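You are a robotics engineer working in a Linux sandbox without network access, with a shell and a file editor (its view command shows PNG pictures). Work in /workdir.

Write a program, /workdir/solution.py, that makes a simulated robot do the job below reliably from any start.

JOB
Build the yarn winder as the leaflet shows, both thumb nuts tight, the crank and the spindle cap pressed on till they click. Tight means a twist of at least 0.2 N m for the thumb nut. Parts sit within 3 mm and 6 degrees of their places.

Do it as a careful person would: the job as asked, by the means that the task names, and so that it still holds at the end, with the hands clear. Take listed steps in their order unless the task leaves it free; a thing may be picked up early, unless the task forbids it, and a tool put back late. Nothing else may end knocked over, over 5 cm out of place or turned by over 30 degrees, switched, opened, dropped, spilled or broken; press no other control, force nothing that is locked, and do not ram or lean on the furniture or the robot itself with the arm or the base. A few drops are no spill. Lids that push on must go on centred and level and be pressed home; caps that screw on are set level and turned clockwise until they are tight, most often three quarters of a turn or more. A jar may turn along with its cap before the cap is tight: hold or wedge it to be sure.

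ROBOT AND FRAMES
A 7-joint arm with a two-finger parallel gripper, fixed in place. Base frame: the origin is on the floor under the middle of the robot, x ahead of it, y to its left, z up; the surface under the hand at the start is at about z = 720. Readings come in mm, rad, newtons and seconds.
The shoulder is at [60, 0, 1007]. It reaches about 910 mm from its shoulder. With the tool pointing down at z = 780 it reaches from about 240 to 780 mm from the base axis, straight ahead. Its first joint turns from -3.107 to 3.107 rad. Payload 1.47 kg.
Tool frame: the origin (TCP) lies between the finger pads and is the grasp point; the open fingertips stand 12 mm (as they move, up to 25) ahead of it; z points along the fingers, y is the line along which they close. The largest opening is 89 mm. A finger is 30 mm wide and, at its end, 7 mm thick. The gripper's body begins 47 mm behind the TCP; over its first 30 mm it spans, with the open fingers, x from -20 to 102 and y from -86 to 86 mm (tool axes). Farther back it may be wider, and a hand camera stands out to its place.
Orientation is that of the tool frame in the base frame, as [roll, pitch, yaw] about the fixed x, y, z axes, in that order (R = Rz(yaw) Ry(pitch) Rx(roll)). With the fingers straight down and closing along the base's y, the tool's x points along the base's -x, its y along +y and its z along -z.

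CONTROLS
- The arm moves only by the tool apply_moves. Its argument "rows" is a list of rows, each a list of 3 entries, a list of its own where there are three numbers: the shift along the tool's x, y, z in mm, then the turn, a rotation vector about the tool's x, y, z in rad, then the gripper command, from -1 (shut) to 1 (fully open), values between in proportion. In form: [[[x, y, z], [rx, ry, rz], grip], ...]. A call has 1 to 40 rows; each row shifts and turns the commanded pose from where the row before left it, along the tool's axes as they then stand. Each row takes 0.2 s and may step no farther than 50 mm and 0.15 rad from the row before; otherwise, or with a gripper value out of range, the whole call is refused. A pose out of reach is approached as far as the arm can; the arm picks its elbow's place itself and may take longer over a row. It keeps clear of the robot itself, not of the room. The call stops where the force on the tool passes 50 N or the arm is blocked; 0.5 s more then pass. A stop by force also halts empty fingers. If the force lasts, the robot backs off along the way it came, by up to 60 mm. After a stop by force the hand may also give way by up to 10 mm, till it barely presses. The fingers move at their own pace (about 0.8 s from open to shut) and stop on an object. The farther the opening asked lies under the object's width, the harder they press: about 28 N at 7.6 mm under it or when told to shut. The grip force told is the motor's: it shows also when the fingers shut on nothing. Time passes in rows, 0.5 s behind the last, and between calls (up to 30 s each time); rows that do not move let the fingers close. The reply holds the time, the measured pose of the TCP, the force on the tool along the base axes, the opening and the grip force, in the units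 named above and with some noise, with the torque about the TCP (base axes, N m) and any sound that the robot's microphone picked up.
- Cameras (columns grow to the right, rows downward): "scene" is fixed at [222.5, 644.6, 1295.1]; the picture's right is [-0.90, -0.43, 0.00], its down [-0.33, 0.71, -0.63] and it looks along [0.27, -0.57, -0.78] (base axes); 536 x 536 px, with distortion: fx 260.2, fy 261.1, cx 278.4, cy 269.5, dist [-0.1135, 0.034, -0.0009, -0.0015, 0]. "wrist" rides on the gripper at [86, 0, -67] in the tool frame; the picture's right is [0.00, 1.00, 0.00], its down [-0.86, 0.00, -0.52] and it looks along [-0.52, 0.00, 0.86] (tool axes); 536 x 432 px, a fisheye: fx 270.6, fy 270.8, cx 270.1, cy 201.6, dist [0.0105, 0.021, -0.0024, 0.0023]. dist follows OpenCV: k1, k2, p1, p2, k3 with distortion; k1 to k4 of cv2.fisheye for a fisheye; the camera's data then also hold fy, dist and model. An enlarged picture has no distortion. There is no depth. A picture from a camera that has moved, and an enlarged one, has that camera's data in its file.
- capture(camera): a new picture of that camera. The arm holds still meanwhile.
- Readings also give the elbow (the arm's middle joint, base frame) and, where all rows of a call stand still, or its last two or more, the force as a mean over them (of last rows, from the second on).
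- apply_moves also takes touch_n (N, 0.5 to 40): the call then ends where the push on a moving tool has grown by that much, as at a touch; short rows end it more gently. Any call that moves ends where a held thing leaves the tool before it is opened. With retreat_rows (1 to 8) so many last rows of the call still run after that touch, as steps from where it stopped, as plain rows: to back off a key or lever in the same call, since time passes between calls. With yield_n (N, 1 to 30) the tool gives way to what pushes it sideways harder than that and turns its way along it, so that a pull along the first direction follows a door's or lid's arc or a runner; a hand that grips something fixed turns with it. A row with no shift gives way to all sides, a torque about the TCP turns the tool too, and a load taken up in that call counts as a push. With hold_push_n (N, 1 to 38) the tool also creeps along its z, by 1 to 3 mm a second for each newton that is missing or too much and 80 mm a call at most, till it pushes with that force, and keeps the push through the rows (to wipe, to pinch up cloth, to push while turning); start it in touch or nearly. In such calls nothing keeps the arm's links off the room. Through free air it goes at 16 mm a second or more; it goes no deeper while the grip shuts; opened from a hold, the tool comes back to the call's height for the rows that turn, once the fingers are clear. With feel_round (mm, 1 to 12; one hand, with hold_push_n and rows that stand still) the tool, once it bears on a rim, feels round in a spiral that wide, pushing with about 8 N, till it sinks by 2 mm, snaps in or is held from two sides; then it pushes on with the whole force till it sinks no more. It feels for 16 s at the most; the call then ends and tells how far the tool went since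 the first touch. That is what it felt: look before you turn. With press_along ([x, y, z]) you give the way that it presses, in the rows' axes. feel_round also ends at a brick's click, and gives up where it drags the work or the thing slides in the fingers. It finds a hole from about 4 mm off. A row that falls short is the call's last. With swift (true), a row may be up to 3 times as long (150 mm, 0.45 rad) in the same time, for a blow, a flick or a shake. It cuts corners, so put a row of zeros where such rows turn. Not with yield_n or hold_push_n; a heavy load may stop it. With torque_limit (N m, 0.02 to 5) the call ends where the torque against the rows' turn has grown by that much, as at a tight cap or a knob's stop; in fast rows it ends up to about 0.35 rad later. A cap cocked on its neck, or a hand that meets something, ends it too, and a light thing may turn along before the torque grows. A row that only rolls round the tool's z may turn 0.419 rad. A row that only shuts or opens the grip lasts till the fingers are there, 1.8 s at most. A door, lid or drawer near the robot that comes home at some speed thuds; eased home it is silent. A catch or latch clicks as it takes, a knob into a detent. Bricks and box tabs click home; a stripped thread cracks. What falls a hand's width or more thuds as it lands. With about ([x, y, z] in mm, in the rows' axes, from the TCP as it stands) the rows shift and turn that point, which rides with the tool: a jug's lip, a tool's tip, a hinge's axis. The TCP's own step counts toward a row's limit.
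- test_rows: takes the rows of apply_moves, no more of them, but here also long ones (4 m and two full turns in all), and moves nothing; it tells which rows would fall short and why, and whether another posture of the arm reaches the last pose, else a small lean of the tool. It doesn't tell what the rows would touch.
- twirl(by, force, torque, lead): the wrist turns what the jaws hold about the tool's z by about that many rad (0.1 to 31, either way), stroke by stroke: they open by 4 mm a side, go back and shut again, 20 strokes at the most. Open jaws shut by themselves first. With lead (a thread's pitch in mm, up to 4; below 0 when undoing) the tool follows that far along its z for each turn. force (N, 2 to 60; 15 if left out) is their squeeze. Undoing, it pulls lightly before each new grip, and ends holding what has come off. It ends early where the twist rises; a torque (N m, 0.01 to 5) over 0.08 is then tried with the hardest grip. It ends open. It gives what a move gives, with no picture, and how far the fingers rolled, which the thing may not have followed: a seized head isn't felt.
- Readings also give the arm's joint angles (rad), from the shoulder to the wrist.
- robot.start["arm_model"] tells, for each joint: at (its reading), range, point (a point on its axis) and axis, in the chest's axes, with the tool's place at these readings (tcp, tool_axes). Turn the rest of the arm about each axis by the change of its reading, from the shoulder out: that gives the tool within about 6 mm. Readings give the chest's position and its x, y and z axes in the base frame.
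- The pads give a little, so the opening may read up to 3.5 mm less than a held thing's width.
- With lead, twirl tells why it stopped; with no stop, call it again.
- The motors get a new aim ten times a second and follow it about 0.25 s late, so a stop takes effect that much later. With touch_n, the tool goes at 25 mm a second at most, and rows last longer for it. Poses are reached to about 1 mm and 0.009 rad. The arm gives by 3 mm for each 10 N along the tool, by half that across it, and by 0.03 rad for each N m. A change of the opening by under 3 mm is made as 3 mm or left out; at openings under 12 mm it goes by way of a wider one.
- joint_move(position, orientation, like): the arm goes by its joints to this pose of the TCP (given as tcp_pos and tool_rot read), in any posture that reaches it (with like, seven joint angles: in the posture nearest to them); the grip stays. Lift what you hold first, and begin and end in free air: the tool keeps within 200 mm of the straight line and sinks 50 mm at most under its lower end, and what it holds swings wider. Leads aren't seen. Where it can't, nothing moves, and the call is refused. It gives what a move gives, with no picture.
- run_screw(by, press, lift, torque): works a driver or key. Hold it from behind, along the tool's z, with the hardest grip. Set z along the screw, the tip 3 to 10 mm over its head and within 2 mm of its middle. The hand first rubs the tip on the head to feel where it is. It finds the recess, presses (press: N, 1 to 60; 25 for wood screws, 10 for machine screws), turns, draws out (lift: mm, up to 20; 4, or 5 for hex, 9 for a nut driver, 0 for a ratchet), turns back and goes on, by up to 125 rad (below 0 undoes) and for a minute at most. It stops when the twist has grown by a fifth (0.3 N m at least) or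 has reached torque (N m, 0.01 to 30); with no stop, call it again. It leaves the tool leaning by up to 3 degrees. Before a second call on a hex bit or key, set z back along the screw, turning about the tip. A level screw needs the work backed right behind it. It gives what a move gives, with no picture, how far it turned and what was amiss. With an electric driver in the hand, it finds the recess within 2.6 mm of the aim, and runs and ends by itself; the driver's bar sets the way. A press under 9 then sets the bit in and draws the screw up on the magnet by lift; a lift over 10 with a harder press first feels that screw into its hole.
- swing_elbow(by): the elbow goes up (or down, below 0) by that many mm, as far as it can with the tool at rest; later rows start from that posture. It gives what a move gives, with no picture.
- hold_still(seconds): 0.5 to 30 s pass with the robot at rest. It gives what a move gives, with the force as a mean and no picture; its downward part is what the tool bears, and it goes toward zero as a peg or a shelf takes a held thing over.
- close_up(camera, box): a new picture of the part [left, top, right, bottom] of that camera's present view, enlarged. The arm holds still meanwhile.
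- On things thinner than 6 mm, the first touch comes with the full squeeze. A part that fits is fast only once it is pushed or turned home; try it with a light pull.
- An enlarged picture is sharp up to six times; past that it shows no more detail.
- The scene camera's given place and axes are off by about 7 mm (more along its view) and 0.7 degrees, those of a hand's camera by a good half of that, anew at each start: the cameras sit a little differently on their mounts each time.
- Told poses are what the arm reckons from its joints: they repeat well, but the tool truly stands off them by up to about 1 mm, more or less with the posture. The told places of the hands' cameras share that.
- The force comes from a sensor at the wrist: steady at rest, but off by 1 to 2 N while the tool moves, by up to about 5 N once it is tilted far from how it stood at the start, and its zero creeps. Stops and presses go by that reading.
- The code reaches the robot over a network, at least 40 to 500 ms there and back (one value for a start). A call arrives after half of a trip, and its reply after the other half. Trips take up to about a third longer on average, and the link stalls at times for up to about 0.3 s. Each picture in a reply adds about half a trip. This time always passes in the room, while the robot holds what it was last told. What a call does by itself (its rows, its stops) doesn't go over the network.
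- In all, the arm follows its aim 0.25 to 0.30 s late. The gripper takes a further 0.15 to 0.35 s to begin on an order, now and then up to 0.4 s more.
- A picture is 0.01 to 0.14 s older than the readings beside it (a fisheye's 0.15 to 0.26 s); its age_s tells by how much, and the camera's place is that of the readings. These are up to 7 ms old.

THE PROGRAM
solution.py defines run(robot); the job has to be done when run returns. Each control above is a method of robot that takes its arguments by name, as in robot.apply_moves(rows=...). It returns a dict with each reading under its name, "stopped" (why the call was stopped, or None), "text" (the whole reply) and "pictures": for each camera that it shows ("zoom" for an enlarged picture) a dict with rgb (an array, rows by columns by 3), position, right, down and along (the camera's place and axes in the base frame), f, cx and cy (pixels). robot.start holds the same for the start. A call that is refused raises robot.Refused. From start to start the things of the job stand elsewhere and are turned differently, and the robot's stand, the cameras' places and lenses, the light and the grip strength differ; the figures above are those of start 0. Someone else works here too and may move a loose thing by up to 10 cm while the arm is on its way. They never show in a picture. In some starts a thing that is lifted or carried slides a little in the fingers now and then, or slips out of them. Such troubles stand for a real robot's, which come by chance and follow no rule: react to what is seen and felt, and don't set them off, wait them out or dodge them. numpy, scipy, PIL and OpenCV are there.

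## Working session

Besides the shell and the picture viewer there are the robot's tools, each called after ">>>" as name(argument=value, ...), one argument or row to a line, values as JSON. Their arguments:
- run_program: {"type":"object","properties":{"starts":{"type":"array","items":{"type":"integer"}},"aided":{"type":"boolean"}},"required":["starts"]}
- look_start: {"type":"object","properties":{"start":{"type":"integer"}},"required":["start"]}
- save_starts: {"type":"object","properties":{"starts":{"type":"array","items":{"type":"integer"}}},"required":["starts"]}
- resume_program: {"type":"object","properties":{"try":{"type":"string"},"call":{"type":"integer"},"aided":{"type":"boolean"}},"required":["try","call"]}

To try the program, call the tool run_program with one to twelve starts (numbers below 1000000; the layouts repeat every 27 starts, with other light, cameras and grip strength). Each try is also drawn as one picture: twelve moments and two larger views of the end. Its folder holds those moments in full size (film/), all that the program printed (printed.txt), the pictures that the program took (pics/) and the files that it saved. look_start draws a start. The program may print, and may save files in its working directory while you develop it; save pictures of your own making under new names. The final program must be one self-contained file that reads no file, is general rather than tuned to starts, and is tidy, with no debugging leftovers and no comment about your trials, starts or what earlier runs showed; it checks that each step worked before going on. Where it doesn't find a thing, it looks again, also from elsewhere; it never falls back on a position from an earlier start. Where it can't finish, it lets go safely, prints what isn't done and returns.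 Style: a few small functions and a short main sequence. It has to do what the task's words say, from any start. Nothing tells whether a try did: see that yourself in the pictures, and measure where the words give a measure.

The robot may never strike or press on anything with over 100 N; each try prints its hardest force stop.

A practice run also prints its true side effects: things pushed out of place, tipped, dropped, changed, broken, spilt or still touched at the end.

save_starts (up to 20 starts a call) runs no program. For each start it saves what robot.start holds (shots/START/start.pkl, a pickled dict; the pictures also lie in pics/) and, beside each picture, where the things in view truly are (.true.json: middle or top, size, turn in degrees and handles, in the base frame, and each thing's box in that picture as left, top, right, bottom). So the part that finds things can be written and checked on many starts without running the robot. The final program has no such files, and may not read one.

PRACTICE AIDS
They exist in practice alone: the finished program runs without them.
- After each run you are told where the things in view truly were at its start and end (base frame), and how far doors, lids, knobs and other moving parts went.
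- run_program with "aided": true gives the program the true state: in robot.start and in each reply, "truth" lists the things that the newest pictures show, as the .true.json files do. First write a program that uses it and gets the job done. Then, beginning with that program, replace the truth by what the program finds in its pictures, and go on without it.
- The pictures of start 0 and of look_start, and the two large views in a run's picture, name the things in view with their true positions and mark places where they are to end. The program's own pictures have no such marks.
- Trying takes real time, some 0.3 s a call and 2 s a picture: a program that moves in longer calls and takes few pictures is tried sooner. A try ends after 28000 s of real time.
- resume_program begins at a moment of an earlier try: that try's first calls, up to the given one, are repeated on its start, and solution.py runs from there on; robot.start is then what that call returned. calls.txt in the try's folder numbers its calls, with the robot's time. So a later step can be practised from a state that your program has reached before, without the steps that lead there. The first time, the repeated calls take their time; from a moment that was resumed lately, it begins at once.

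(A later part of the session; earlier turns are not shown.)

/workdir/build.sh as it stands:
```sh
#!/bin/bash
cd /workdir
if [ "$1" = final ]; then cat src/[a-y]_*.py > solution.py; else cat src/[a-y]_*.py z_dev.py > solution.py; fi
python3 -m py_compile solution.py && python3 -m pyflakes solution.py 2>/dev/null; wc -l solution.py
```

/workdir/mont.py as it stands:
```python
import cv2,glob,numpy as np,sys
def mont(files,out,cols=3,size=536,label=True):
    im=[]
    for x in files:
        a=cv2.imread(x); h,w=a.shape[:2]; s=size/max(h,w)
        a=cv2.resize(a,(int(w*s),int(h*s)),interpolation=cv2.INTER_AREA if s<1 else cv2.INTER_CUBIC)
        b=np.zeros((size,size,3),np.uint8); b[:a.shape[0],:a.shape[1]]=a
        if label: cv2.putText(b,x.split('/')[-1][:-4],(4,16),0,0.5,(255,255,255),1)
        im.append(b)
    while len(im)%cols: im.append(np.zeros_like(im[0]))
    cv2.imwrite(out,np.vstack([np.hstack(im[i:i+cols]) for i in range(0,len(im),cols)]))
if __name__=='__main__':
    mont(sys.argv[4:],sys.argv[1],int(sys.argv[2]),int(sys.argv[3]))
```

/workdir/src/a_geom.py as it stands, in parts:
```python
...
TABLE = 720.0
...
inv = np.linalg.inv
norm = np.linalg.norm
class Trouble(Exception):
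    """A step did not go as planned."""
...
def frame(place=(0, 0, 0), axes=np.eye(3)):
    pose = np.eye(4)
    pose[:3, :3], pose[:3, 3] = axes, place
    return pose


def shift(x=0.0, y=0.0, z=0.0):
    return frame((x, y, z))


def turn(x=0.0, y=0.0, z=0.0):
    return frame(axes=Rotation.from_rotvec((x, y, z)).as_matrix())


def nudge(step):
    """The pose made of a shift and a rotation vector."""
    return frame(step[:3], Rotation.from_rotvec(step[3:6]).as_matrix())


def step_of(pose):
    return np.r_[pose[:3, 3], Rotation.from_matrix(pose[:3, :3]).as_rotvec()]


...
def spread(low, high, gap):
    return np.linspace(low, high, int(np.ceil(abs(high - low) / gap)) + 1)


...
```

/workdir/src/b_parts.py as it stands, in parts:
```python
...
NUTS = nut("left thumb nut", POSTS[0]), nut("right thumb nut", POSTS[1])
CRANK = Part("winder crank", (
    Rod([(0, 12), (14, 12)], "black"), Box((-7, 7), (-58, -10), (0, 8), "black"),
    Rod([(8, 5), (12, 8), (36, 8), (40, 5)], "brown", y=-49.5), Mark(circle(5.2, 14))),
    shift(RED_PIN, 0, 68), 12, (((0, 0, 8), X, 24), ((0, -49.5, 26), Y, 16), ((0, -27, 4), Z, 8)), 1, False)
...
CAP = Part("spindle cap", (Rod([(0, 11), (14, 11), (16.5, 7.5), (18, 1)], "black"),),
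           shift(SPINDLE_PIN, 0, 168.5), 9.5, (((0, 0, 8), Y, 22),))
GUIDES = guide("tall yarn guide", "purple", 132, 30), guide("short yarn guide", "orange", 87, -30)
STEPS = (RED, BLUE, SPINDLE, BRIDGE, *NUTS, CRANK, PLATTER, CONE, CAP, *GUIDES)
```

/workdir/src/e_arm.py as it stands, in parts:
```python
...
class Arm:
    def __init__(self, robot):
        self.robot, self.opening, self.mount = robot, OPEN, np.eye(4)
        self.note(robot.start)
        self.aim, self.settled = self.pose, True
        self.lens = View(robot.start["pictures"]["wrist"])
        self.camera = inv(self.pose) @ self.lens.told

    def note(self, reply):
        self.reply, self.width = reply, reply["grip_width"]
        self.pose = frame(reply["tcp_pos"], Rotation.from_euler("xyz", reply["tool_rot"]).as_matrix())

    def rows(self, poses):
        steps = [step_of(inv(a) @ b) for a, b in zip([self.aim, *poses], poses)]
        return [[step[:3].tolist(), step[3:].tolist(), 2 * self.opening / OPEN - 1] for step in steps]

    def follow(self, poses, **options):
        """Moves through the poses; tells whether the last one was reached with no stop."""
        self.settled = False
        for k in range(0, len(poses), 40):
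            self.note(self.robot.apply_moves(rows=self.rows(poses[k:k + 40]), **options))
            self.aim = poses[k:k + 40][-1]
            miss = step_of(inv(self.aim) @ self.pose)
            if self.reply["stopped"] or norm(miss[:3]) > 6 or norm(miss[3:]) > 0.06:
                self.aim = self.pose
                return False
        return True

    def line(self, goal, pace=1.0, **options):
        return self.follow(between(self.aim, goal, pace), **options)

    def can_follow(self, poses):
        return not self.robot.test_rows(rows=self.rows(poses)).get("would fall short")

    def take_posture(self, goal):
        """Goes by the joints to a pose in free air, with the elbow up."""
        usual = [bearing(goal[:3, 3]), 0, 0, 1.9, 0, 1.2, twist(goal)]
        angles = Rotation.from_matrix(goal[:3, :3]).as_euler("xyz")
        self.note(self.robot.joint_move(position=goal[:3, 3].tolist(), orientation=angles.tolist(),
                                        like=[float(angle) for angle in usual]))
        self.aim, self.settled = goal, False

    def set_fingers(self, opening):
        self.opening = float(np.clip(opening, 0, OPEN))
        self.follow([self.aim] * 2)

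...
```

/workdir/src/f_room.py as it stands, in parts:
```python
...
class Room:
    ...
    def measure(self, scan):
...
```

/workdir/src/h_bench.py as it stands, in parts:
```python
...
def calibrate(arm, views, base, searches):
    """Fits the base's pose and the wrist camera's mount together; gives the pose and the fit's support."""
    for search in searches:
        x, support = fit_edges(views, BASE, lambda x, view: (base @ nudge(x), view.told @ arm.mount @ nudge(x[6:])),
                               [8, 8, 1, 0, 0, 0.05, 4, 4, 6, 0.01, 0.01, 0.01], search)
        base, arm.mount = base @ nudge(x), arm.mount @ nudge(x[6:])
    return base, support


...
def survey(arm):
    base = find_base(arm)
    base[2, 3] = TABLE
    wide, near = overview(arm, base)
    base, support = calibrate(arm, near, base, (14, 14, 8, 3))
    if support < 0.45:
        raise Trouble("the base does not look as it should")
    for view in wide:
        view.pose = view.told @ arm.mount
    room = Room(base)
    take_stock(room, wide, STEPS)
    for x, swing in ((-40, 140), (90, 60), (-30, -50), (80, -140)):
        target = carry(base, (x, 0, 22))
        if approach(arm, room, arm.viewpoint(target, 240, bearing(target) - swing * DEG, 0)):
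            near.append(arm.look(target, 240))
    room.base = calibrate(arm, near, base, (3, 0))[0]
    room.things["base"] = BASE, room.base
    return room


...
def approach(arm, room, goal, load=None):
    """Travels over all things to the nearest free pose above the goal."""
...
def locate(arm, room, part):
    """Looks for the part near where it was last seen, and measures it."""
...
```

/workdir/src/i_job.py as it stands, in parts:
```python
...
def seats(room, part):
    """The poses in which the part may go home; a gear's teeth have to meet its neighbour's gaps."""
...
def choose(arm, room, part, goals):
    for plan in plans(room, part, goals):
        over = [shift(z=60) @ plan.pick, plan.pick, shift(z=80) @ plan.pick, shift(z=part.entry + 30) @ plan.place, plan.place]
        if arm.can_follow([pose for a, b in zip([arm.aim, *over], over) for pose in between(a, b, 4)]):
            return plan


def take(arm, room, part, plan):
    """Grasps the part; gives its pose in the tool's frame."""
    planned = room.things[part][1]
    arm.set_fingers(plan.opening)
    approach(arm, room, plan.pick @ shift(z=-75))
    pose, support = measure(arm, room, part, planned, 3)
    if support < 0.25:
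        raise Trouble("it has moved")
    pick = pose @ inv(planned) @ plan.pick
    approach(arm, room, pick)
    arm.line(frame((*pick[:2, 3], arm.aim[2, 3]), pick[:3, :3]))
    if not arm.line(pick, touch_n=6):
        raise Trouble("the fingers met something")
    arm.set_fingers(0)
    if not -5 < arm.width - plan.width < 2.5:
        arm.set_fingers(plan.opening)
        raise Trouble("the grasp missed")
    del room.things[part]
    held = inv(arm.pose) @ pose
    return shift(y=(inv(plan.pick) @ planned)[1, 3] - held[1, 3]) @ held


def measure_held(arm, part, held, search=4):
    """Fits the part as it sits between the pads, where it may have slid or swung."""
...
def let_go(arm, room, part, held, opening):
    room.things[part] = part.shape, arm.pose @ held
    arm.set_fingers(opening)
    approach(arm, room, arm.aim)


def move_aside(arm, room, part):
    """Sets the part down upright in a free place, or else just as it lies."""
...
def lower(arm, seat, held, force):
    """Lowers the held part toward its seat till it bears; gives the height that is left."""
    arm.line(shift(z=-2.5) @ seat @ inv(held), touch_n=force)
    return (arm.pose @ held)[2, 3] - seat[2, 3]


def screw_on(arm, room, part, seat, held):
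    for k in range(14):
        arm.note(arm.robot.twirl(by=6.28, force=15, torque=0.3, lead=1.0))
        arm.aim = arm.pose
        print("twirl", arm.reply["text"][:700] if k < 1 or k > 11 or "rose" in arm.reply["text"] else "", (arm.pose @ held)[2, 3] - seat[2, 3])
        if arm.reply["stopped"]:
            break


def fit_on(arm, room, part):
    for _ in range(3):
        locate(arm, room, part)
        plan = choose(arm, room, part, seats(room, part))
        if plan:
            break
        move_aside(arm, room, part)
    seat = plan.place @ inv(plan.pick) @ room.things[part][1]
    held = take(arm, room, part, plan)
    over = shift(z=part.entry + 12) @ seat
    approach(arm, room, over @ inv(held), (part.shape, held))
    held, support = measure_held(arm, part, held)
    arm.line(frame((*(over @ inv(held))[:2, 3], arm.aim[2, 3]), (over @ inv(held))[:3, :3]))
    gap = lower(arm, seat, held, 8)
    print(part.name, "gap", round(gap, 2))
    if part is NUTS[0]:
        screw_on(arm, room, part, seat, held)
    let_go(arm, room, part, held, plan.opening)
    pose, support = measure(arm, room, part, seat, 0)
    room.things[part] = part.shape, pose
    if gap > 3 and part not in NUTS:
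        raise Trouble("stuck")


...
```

```bash
cd /workdir; sed -n '30,200p' runs/015_start0/log.txt | grep -v "approach\|set_fi" | cut -c1-200; python3 mont.py tmp/a.png 6 270 $(ls runs/015_start0/fit*.jpg | tail -n +11 | tail -24)
```

```text
  #40 take<fit_on apply 1  t66 (399.9 323.6 819.6 h52.0 l0.0) F [-0.2, 0.2, 0.1] T [-0.03, -0.04, 0.0] w 32.4  {'mean force': [-0.15, 0.21, 0.21]} q 
  #41 take<fit_on apply 2 {'touch_n': 6} t69 (399.3 324.1 762.7 h52.0 l0.0) F [-0.2, 0.2, 0.3] T [-0.04, -0.04, 0.0] w 32.4   q 
  fit12 measure_held red gear [-0.45 -0.07 -0.03  0.69  2.43 -5.28] sup 0.63 [405.49 464.57 794.18]
  #47 fit_on<run apply 1  t76 (406.4 465.1 836.4 h57.7 l-0.1) F [-0.2, 0.2, -0.5] T [-0.04, -0.03, -0.01] w 17.6   q 
  #48 lower<fit_on apply 2 {'touch_n': 8} t78 (406.9 464.4 787.9 h57.7 l-0.2) F [-0.8, -4.5, 4.9] T [-0.1, -0.02, 0.0] w 17.6   q 
  fit13 measure red gear [ 0.08  0.12 12.41  2.24] sup 0.73 [406.63 464.25 744.95]
  fit14 measure blue gear [ -3.94  -2.96  11.53 -21.22] sup 0.83 [289.83 552.11 720.01]
  fit15 measure blue gear [-3.94 -2.96  1.34 52.71] sup 0.50 [289.83 552.11 720.  ]
  fit16 measure blue gear [ -3.94  -2.96   1.45 -78.14] sup 0.51 [289.83 552.11 720.  ]
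  #58 test every row is in reach
PLAN blue gear ('1.6', 18, '(289.8 552.1 761.0 h66.3 l0.0)', '(453.6 417.0 785.9 h56.0 l0.0)')
  fit17 measure blue gear [ 0.23 -0.09 15.11  1.43] sup 0.76 [290.06 552.03 720.03]
  #64 take<fit_on apply 1  t96 (289.6 553.0 794.8 h66.4 l-0.2) F [-0.2, 0.1, 0.6] T [-0.02, -0.03, 0.0] w 32.8  {'mean force': [-0.11, 0.02, 0.64]} q 
  #65 take<fit_on apply 1 {'touch_n': 6} t98 (289.1 552.4 760.4 h66.4 l-0.2) F [-0.2, -0.2, 0.6] T [0.03, -0.02, 0.0] w 32.8   q 
  fit18 measure_held blue gear [-0.48 -0.18  0.19  0.39  4.76 -0.69] sup 0.68 [452.62 417.59 788.84]
  #71 fit_on<run apply 1  t105 (454.2 418.2 829.6 h56.0 l-0.3) F [-0.2, -0.1, 0.2] T [0.0, -0.03, 0.0] w 18.0   q 
  #72 lower<fit_on apply 2 {'touch_n': 8} t108 (453.9 417.3 785.7 h56.0 l-0.3) F [0.2, -1.3, 1.1] T [-0.03, -0.07, 0.01] w 18.0 stopped in row 2: the force on the tool changed by as much as was asked;
  fit19 measure blue gear [-0.36  0.04 15.09 11.14] sup 0.72 [453.29 417.08 744.95]
  fit20 measure spindle gear [  2.37   2.03   0.82 -15.5 ] sup 0.47 [664.13 315.1  720.  ]
  fit21 measure spindle gear [ 2.37  2.03  2.26 60.22] sup 0.58 [664.13 315.1  720.  ]
  fit22 measure spindle gear [   2.34    1.98    5.07 -100.73] sup 0.62 [664.11 315.05 720.01]
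  #82 test every row is in reach
PLAN spindle gear ('0.0', 10, '(664.1 315.0 840.9 h14.2 l0.0)', '(483.8 386.9 865.8 h44.4 l0.0)')
  fit23 measure spindle gear [ 0.29 -0.1   3.79 -3.23] sup 0.51 [664.4  314.95 720.01]
  #88 take<fit_on apply 1  t125 (663.6 316.1 918.0 h14.1 l-0.3) F [-0.4, 0.0, 0.4] T [0.0, -0.06, -0.01] w 24.8  {'mean force': [-0.27, -0.05, 0.41]} q 
  #89 take<fit_on apply 2 {'touch_n': 6} t129 (663.8 315.4 840.0 h14.1 l-0.3) F [-0.2, -0.2, 0.4] T [0.01, -0.04, 0.0] w 24.8   q 
  fit24 measure_held spindle gear [ 0.05 -0.17  0.13 -0.34 -1.15  1.52] sup 0.45 [482.91 387.47 794.38]
  #95 fit_on<run apply 1  t136 (483.1 387.4 914.7 h44.3 l-0.5) F [-0.3, 0.0, -0.2] T [-0.01, -0.05, -0.01] w 10.0   q 
  #96 lower<fit_on apply 2 {'touch_n': 8} t139 (483.8 387.2 864.9 h44.3 l-0.5) F [-0.7, -0.9, 3.7] T [-0.09, 0.01, 0.0] w 10.0   q 
  fit25 measure spindle gear [-0.03  0.38  3.49 -1.57] sup 0.58 [483.73 387.29 744.94]
  fit26 measure gear bridge [  4.12  -4.84   7.08 -26.27] sup 0.63 [221.88 348.23 730.01]
  fit27 measure gear bridge [  3.86  -5.05  10.81 -23.54] sup 0.39 [221.63 348.03 730.01]
  #106 test every row is in reach
PLAN gear bridge ('2.3', 34, '(207.6 366.2 752.9 h128.5 l0.0)', '(425.6 445.0 780.8 h135.0 l0.0)')
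  fit28 measure gear bridge [-0.03 -0.18  1.66 -1.62] sup 0.67 [221.85 348.05 730.01]
  #112 take<fit_on apply 1  t158 (206.9 367.4 783.2 h128.4 l0.1) F [-0.3, -0.1, 0.6] T [0.02, -0.05, 0.01] w 48.4  {'mean force': [-0.29, -0.21, 0.58]} q 
  #113 take<fit_on apply 1 {'touch_n': 6} t160 (206.2 366.6 752.5 h128.4 l0.1) F [-0.4, 0.0, 0.4] T [-0.01, -0.06, 0.0] w 48.4   q 
  fit29 measure_held gear bridge [-0.84  0.46 -0.2  -0.5   2.61  4.02] sup 0.92 [442.66 429.47 917.87]
  #119 fit_on<run apply 1  t167 (424.1 447.0 940.9 h135.1 l-0.2) F [-0.3, 0.2, -0.9] T [0.0, -0.03, 0.0] w 34.0   q 
  #120 lower<fit_on apply 5 {'touch_n': 8} t174 (424.4 446.3 781.5 h135.1 l-0.2) F [-1.8, -2.3, 4.3] T [0.0, -0.01, 0.02] w 34.0   q 
  fit30 measure gear bridge [ 0.34  0.7  40.27  0.27] sup 0.90 [442.24 429.47 757.98]
  fit31 measure left thumb nut [-0.61 -1.36  2.92 -0.  ] sup 0.80 [253.16 495.72 720.  ]
  #130 test every row is in reach
PLAN left thumb nut ('0.6', 26, '(253.2 495.7 748.8 h75.0 l0.0)', '(364.1 506.6 794.8 h60.0 l0.0)')
  fit32 measure left thumb nut [-0.05  0.47  3.78  0.  ] sup 0.67 [253.1  496.19 720.01]
  #136 take<fit_on apply 1  t193 (252.6 497.3 779.2 h74.8 l0.1) F [-0.5, -0.1, 0.8] T [0.01, -0.09, 0.0] w 41.6  {'mean force': [-0.5, -0.06, 0.76]} q 
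  #137 take<fit_on apply 1 {'touch_n': 6} t195 (253.4 497.2 749.2 h74.8 l0.1) F [-0.4, -0.1, 0.4] T [0.01, -0.06, 0.0] w 41.6   q 
  fit33 measure_held left thumb nut [ 0.23  0.15 -0.18 -0.15  0.77 -0.02] sup 0.85 [364.24 507.93 794.69]
  #143 fit_on<run apply 1  t201 (364.7 508.7 823.8 h59.7 l-0.1) F [-0.3, 0.3, 0.1] T [-0.05, -0.05, -0.01] w 26.0   q 
  #144 lower<fit_on apply 1 {'touch_n': 8} t203 (364.4 508.5 803.7 h59.6 l-0.2) F [0.0, -0.5, 0.7] T [0.0, -0.06, 0.0] w 26.0 stopped in row 1: the force on the tool changed by as much as was asked; t
  #145 screw_on<fit_on twirl 0 {'by': 6.28, 'force': 15, 'torque': 0.3, 'lead': 1.0} t224 (363.3 507.8 801.4 h49.6 l-0.1) F [-0.2, -0.1, 0.6] T [0.02, -0.03, 0.0] w 0.0 the grip shut on nothing {'mean
  fit34 measure left thumb nut [-0.91 -0.59  0.04  0.  ] sup 0.07 [363.22 505.97 765.94]
```

View /workdir/tmp/a.png

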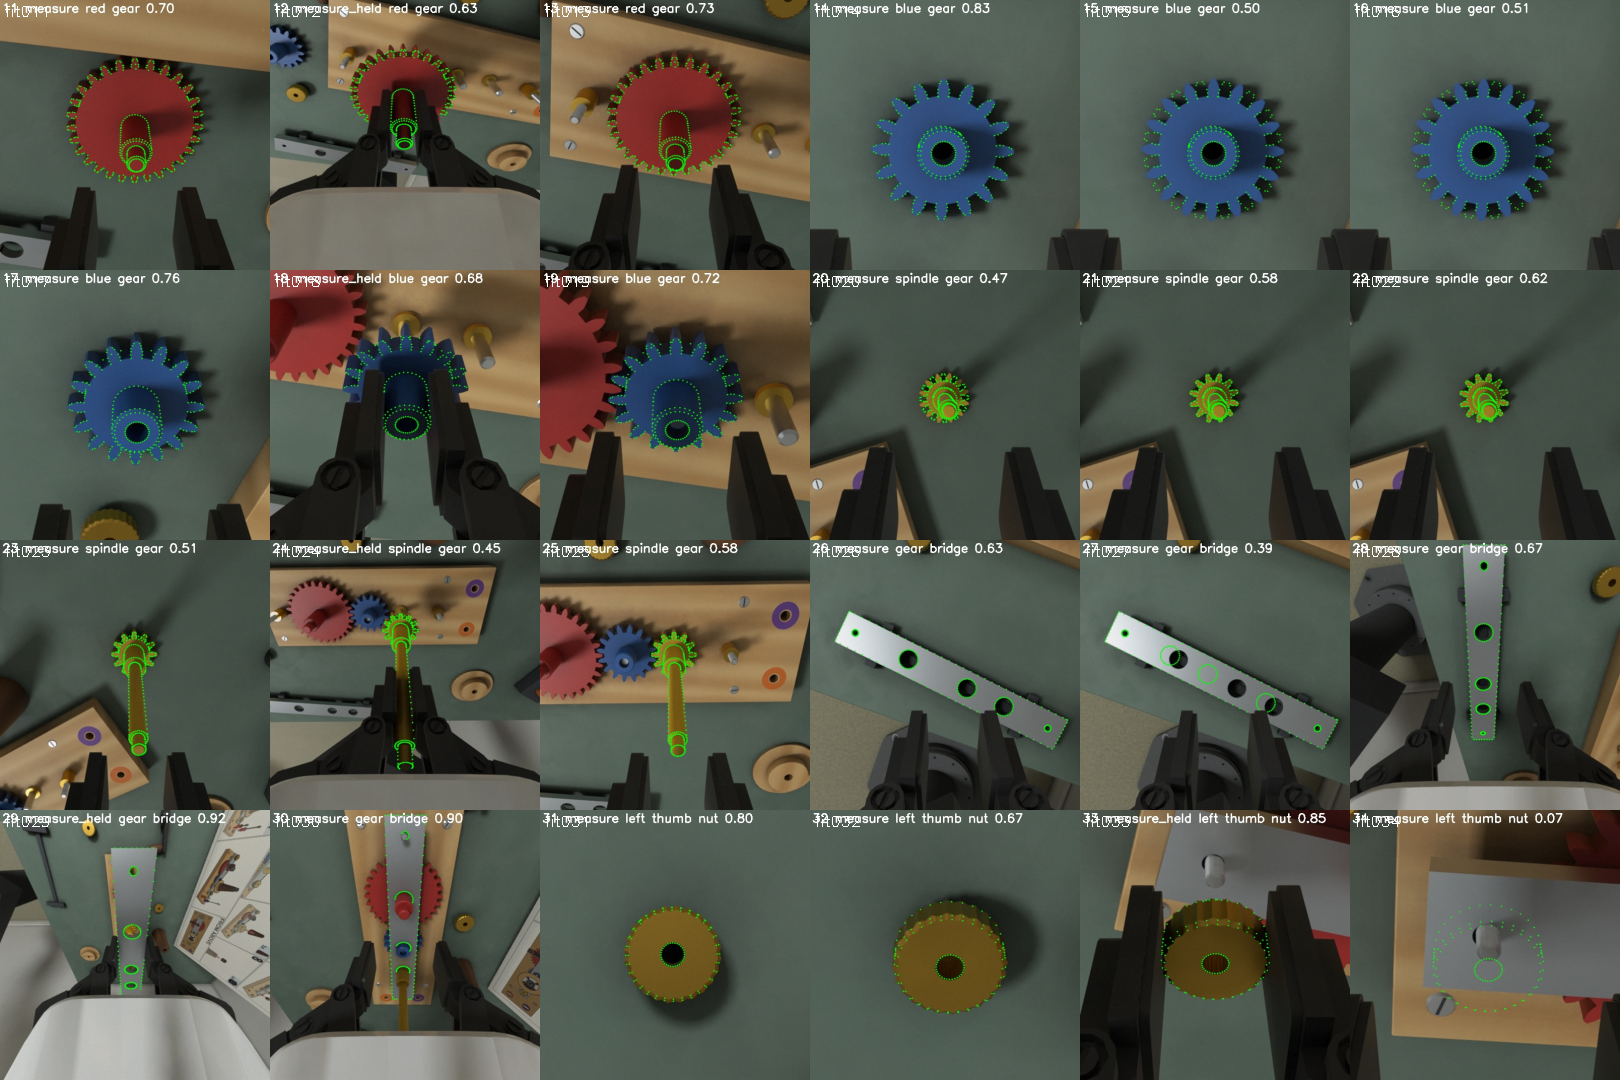

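```bash
cd /workdir && python3 - <<'E'
s=open('src/e_arm.py').read()
s=s.replace('''        self.aim, self.settled = self.pose, True
''','''        self.aim, self.settled, self.landings = self.pose, True, 0
''')
old=s[s.index('    def follow('):s.index('    def line(')]
new='''    def follow(self, poses, **options):
        """Moves through the poses; tells whether the last one was reached with no stop.

        The robot doesn't tell its commanded pose, so aim is drawn toward where free moves land.
        """
        self.settled, start = False, self.aim
        for k in range(0, len(poses), 40):
            self.note(self.robot.apply_moves(rows=self.rows(poses[k:k + 40]), **options))
            self.aim = poses[k:k + 40][-1]
            miss = step_of(inv(self.aim) @ self.pose)
            if self.reply["stopped"] or "hold_push_n" in options or norm(miss[:3]) > 6 or norm(miss[3:]) > 0.06:
                self.aim, self.landings = self.pose, 0
                return False
        if not options and norm(self.aim[:3, 3] - start[:3, 3]) > 15:
            self.landings += 1
            self.aim = self.aim @ nudge(miss * max(1 / (self.landings + 0.5), 0.25))
        return True

'''
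s=s.replace(old,new)
s=s.replace("        self.aim, self.settled = goal, False","        self.aim, self.settled, self.landings = goal, False, 0")
open('src/e_arm.py','w').write(s)
s=open('src/h_bench.py').read()
s=s.replace('''    for search in searches:
        x, support''','''    for search in searches:
        base = shift(z=TABLE - base[2, 3]) @ base
        x, support''').replace("[8, 8, 1, 0, 0, 0.05,","[8, 8, 0.4, 0, 0, 0.05,").replace("    base[2, 3] = TABLE\n","")
open('src/h_bench.py','w').write(s)
s=open('src/i_job.py').read()
old=s[s.index('def screw_on'):s.index('def fit_on')]
new='''def screw_on(arm, room, part, seat, held):
    def swung(angle):
        return [seat @ turn(z=a) @ inv(seat) @ arm.aim for a in spread(0, angle, 0.14)[1:]]
    print("off", (inv(seat) @ arm.pose @ held)[:3, 3])
    for k in range(22):
        arm.follow(swung(-1.2), hold_push_n=3, torque_limit=0.25)
        print(k, (inv(seat) @ arm.pose @ held)[:3, 3], arm.reply["stopped"], arm.reply["wrist_torque"], arm.reply["ft_force"], arm.width)
        if arm.reply["stopped"] and "torque" in arm.reply["stopped"] or arm.width < 20:
            break
        arm.set_fingers(34)
        arm.follow(swung(1.2))
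        arm.set_fingers(0)


'''
s=s.replace(old,new)
open('src/i_job.py','w').write(s)
E
./build.sh
```

```text
1189 solution.py
```

>>> run_program(
  starts=[0],
)

```text
start 0: the program crashed; ended at 102 s after 67 calls; force stops 0; side effects: none; picture: runs/016_start0/film.png
truly, at the start (base frame, mm): red gear middle [400.0, 322.0, 747.0], turned -25.0 degrees; blue gear middle [290.0, 551.0, 735.0], turned -170.0 degrees; spindle gear middle [664.0, 314.0, 796.0], turned 104.0 degrees; gear bridge middle [222.0, 347.0, 734.0], turned -51.0 degrees; cone platter middle [467.0, 171.0, 729.0], turned -134.0 degrees; winding cone middle [585.0, 429.0, 761.0], turned -2.0 degrees; tall yarn guide middle [614.0, 106.0, 794.0], turned 13.0 degrees; short yarn guide middle [556.0, 92.0, 772.0], turned 13.0 degrees; thumb nut middle [253.0, 495.0, 727.0], turned 48.0 degrees; thumb nut middle [503.0, 490.0, 727.0], turned 111.0 degrees; winder crank middle [364.0, 592.0, 730.0], turned -57.0 degrees; spindle cap middle [691.0, 183.0, 729.0], turned -101.0 degrees; guide block middle [585.0, 99.0, 732.0], turned -77.0 degrees; bridge rest middle [222.0, 347.0, 725.0], turned -51.0 degrees
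truly, at the end (base frame, mm): red gear middle [406.0, 463.0, 772.0], turned -19.0 degrees; blue gear middle [254.0, 616.0, 735.0], turned -170.0 degrees; spindle gear middle [664.0, 314.0, 796.0], turned 104.0 degrees; gear bridge middle [222.0, 347.0, 734.0], turned -51.0 degrees; cone platter middle [467.0, 171.0, 729.0], turned -134.0 degrees; winding cone middle [585.0, 429.0, 761.0], turned -2.0 degrees; tall yarn guide middle [614.0, 106.0, 794.0], turned 13.0 degrees; short yarn guide middle [556.0, 92.0, 772.0], turned 13.0 degrees; thumb nut middle [253.0, 495.0, 727.0], turned 48.0 degrees; thumb nut middle [503.0, 490.0, 727.0], turned 111.0 degrees; winder crank middle [364.0, 592.0, 730.0], turned -57.0 degrees; spindle cap middle [691.0, 183.0, 729.0], turned -101.0 degrees; yellow braiding bobbin middle [203.0, 723.0, 738.0], turned -45.0 degrees; red braiding bobbin middle [141.0, 679.0, 738.0], turned -45.0 degrees; green braiding bobbin middle [97.0, 617.0, 738.0], turned -45.0 degrees; bridge rest middle [222.0, 347.0, 725.0], turned -51.0 degrees
red gear gap -0.06
Traceback (most recent call last):
  File "solution.py", line 1188, in run
    try: _run(_Robot(robot))
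         ~~~~^^^^^^^^^^^^^^^
  File "solution.py", line 1136, in run
    fit_on(arm, room, part)
    ~~~~~~^^^^^^^^^^^^^^^^^
  File "solution.py", line 1116, in fit_on
    held = take(arm, room, part, plan)
  File "solution.py", line 1052, in take
    raise Trouble("the grasp missed")
<run_path>.Trouble: the grasp missed
```

```bash
cd /workdir && tail -n 18 runs/016_start0/log.txt | cut -c1-200; python3 mont.py tmp/a.png 4 300 $(ls runs/016_start0/fit*.jpg | tail -4)
```

```text
  #49 set_fingers<let_go apply 2  t82 (406.8 463.5 788.2 h57.8 l0.4) F [-0.3, 0.3, 0.4] T [-0.05, -0.05, 0.0] w 32.8  {'mean force': [-0.25, 0.2, 0.47]} q 
  #50 approach<let_go apply 2  t83 (406.1 463.5 845.1 h57.8 l0.1) F [0.1, -0.4, 0.0] T [0.02, 0.0, -0.01] w 32.8   q [0.5, 0.5, 0.5, 1.7, -0.3, 0.9, 0.1]
  #51 approach<let_go apply 2  t84 (406.3 463.8 845.6 h57.8 l0.0) F [-0.1, 0.2, 0.2] T [-0.03, -0.01, 0.0] w 32.8   q [0.5, 0.5, 0.5, 1.7, -0.3, 0.9, 0.1]
  fit13 measure red gear [-0.2  -0.31 20.8  -0.46] sup 0.74 [406.31 463.69 744.92]
  #54 approach<inspect apply 6  t88 (278.8 525.2 906.5 h67.1 l28.1) F [0.4, 0.7, 0.6] T [-0.14, 0.04, -0.01] w 32.8   q [0.6, 0.2, 0.6, 2.2, -0.3, 0.3, 0.2]
  fit14 measure blue gear [ -0.13  -2.7   11.63 -19.93] sup 0.84 [289.76 552.   720.01]
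  fit15 measure blue gear [-0.14 -2.7   1.26 53.93] sup 0.51 [289.76 552.   720.  ]
  fit16 measure blue gear [ -0.14  -2.7    1.45 -76.93] sup 0.50 [289.76 552.   720.  ]
  #58 test every row is in reach
PLAN blue gear ('0.6', 18, '(289.8 552.0 761.0 h66.4 l0.0)', '(453.7 417.0 785.9 h33.8 l-0.0)')
  #59 set_fingers<take apply 2  t91 (278.0 525.4 905.8 h67.2 l28.0) F [0.0, 0.5, 0.7] T [-0.11, 0.01, -0.01] w 32.8  {'mean force': [-0.02, 0.39, 0.65]} q 
  #60 approach<take apply 5  t93 (289.4 552.3 835.5 h66.4 l-0.0) F [0.2, 0.2, 0.2] T [-0.04, 0.01, 0.0] w 32.8   q [0.8, 0.6, 0.5, 1.6, -0.3, 1.0, 0.2]
  fit17 measure blue gear [ 0.21  0.08 14.34  0.67] sup 0.75 [289.97 552.08 720.03]
  #63 approach<take apply 3  t96 (288.7 552.3 795.0 h66.5 l0.1) F [-0.3, 0.1, 0.5] T [-0.02, -0.04, 0.0] w 32.8   q [0.8, 0.7, 0.5, 1.7, -0.4, 0.9, 0.3]
  #64 take<fit_on apply 1  t97 (289.9 552.7 795.4 h66.5 l0.1) F [0.0, 0.4, 0.8] T [-0.06, -0.01, -0.01] w 32.8   q 
  #65 take<fit_on apply 1 {'touch_n': 6} t99 (289.8 551.9 761.1 h66.5 l0.1) F [-0.1, 0.1, 0.5] T [-0.03, -0.02, 0.0] w 32.8   q 
  #66 set_fingers<take apply 2  t100 (289.9 551.9 761.2 h66.5 l0.1) F [-0.1, 0.0, 0.5] T [-0.01, -0.03, 0.0] w 0.0  {'mean force': [-0.11, 0.08, 0.58]} q 
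  #67 set_fingers<take apply 2  t102 (289.9 551.9 761.2 h66.5 l0.1) F [-0.3, 0.1, 0.6] T [-0.02, -0.05, 0.0] w 32.8  {'mean force': [-0.14, 0.06, 0.58]} q 
```

View /workdir/tmp/a.png

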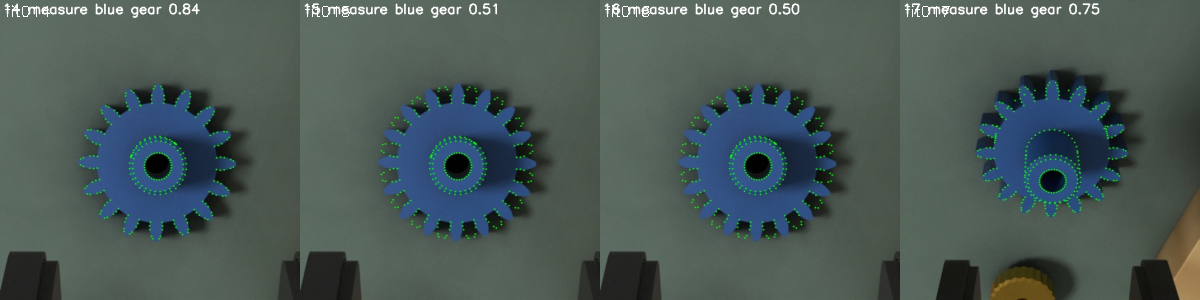

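```bash
cd /workdir && python3 - <<'E'
s=open('src/i_job.py').read()
s=s.replace('''        raise Trouble("the fingers met something")
    arm.set_fingers(0)
''','''        raise Trouble("the fingers met something")
    again, support = measure(arm, room, part, pose, 3)
    if support < 0.25 or norm(again[:3, 3] - pose[:3, 3]) > 2:
        raise Trouble("it has moved")
    pose = again
    arm.set_fingers(0)
''')
old=s[s.index('def fit_on'):]
new='''def press(arm, force):
    arm.follow([arm.aim] * 10, hold_push_n=force, press_along=(-arm.aim[2, :3]).tolist())


def put_on(arm, room, part, plan):
    seat = plan.place @ inv(plan.pick) @ room.things[part][1]
    held = take(arm, room, part, plan)
    over = shift(z=part.entry + 12) @ seat
    approach(arm, room, over @ inv(held), (part.shape, held))
    held, support = measure_held(arm, part, held)
    arm.line(frame((*(over @ inv(held))[:2, 3], arm.aim[2, 3]), (over @ inv(held))[:3, :3]))
    gap = lower(arm, seat, held, 8)
    print(part.name, "gap", round(gap, 2))
    if part in NUTS:
        screw_on(arm, room, part, seat, held)
    if part in (CRANK, CAP, *GUIDES):
        for force in (15, 25, 35):
            press(arm, force)
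            gap = (arm.pose @ held)[2, 3] - seat[2, 3]
            print(force, round(gap, 2), arm.reply["text"].split("chest axes")[1][60:])
            if "click" in arm.reply["text"] or gap < 0.5:
                break
    let_go(arm, room, part, held, plan.opening)
    pose, support = measure(arm, room, part, seat, 0)
    room.things[part] = part.shape, pose


def fit_on(arm, room, part):
    for _ in range(5):
        try:
            locate(arm, room, part)
            plan = choose(arm, room, part, seats(room, part))
            if plan:
                return put_on(arm, room, part, plan)
            move_aside(arm, room, part)
        except Trouble as trouble:
            print(f"{part.name}: {trouble}")


def run(robot):
    arm = Arm(robot)
    room = survey(arm)
    for part in STEPS:
        if part is not NUTS[1]:
            fit_on(arm, room, part)
'''
s=s.replace(old,new).replace("for k in range(22):","for k in range(60):").replace("        print(k, (inv(seat)","        if k < 8 or k % 4 == 0 or arm.reply['stopped']: print(k, (inv(seat)")
open('src/i_job.py','w').write(s)
E
./build.sh
```

```text
1209 solution.py
```

>>> run_program(
  starts=[0],
)

```text
start 0: the program ran to its end; ended at 708 s after 457 calls; force stops 0; side effects: none; picture: runs/017_start0/film.png
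truly, at the start (base frame, mm): red gear middle [400.0, 322.0, 747.0], turned -25.0 degrees; blue gear middle [290.0, 551.0, 735.0], turned -170.0 degrees; spindle gear middle [664.0, 314.0, 796.0], turned 104.0 degrees; gear bridge middle [222.0, 347.0, 734.0], turned -51.0 degrees; cone platter middle [467.0, 171.0, 729.0], turned -134.0 degrees; winding cone middle [585.0, 429.0, 761.0], turned -2.0 degrees; tall yarn guide middle [614.0, 106.0, 794.0], turned 13.0 degrees; short yarn guide middle [556.0, 92.0, 772.0], turned 13.0 degrees; thumb nut middle [253.0, 495.0, 727.0], turned 48.0 degrees; thumb nut middle [503.0, 490.0, 727.0], turned 111.0 degrees; winder crank middle [364.0, 592.0, 730.0], turned -57.0 degrees; spindle cap middle [691.0, 183.0, 729.0], turned -101.0 degrees; guide block middle [585.0, 99.0, 732.0], turned -77.0 degrees; bridge rest middle [222.0, 347.0, 725.0], turned -51.0 degrees
truly, at the end (base frame, mm): red gear middle [406.0, 463.0, 772.0], turned 7.0 degrees; blue gear middle [453.0, 416.0, 760.0], turned 180.0 degrees; spindle gear middle [484.0, 386.0, 821.0], turned 138.0 degrees; gear bridge middle [442.0, 427.0, 762.0], turned -45.0 degrees; cone platter middle [484.0, 386.0, 797.0], turned -173.0 degrees; winding cone middle [484.0, 386.0, 847.0], turned 37.0 degrees; tall yarn guide middle [575.0, 338.0, 792.0], turned -46.0 degrees; short yarn guide middle [532.0, 295.0, 770.0], turned -48.0 degrees; thumb nut middle [364.0, 506.0, 773.0], turned 19.0 degrees; thumb nut middle [503.0, 490.0, 727.0], turned 111.0 degrees; winder crank middle [365.0, 593.0, 730.0], turned -57.0 degrees; spindle cap middle [691.0, 183.0, 729.0], turned -101.0 degrees; guide block middle [584.0, 99.0, 732.0], turned -77.0 degrees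; bridge rest middle [222.0, 347.0, 725.0], turned -51.0 degrees; leaflet middle [603.0, 660.0, 853.0], turned -49.0 degrees
red gear gap 0.51
blue gear gap -0.15
spindle gear gap 0.47
gear bridge gap 0.33
left thumb nut gap 6.63
off [-0.1   0.25  6.63]
0 [ 0.89 -0.33  6.33] None [-0.14, -0.11, 0.03] [2.5, 0.1, 3.0] 26.0
1 [ 1.49 -0.45  5.23] None [-0.04, -0.05, 0.02] [2.3, -0.6, 2.9] 25.6
2 [ 1.83 -0.46  3.73] None [-0.02, 0.01, 0.03] [1.9, -1.4, 2.4] 24.8
3 [ 3.04 -0.35  2.73] None [-0.07, -0.06, 0.03] [3.2, -2.6, 3.4] 25.6
4 [ 3.31 -0.33  1.54] None [-0.04, -0.05, 0.02] [3.5, -2.6, 2.8] 26.0
5 [ 3.26 -0.23 -0.67] None [-0.03, -0.11, 0.02] [4.9, 0.0, 1.5] 25.2
6 [ 2.73 -0.32 -3.16] None [0.04, -0.13, 0.01] [3.6, -0.1, 1.0] 25.2
7 [ 2.42 -0.46 -2.96] None [0.04, -0.17, 0.04] [5.2, 0.8, 1.3] 25.6
8 [ 1.99 -0.39 -3.26] None [-0.04, -0.18, 0.05] [4.9, 0.9, 2.9] 25.6
12 [-1.06 -0.61 -3.26] None [0.01, -0.23, 0.06] [2.6, 1.7, 3.3] 25.6
16 [ 0.68 -0.4  -3.07] None [-0.17, -0.2, 0.09] [3.5, 0.5, 3.6] 25.6
20 [ 2.46 -0.4  -3.07] None [-0.02, -0.17, 0.03] [3.2, -1.5, 2.9] 25.2
24 [ 0.84 -0.42 -2.97] None [-0.08, -0.07, 0.03] [3.1, 1.4, 2.4] 25.2
28 [ 1.16 -0.34 -2.96] None [-0.07, -0.07, 0.01] [3.9, -1.6, 2.3] 25.2
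31 [ 1.51 -0.24 -2.97] stopped in row 9: the torque grew by the amount asked; the commanded pose is now the measured one [-0.07, -0.07, -0.11] [-1.2, -0.2, 2.1] 25.6
winder crank: there is no way to grasp it
winder crank: the fingers met something
winder crank: there is no way to grasp it
winder crank: the fingers met something
winder crank: the fingers met something
cone platter gap 109.32
winding cone gap 82.81
spindle cap: it is not where it was
spindle cap: it is not where it was
spindle cap: it is not where it was
spindle cap: it is not where it was
spindle cap: it is not where it was
tall yarn guide gap -0.36
15 -0.65 , 1.0]]
hardest press of base, trunk or arm so far: 36 N
short yarn guide gap 15.08
15 -0.02 , 1.0]]
hardest press of base, trunk or arm so far: 36 N
```

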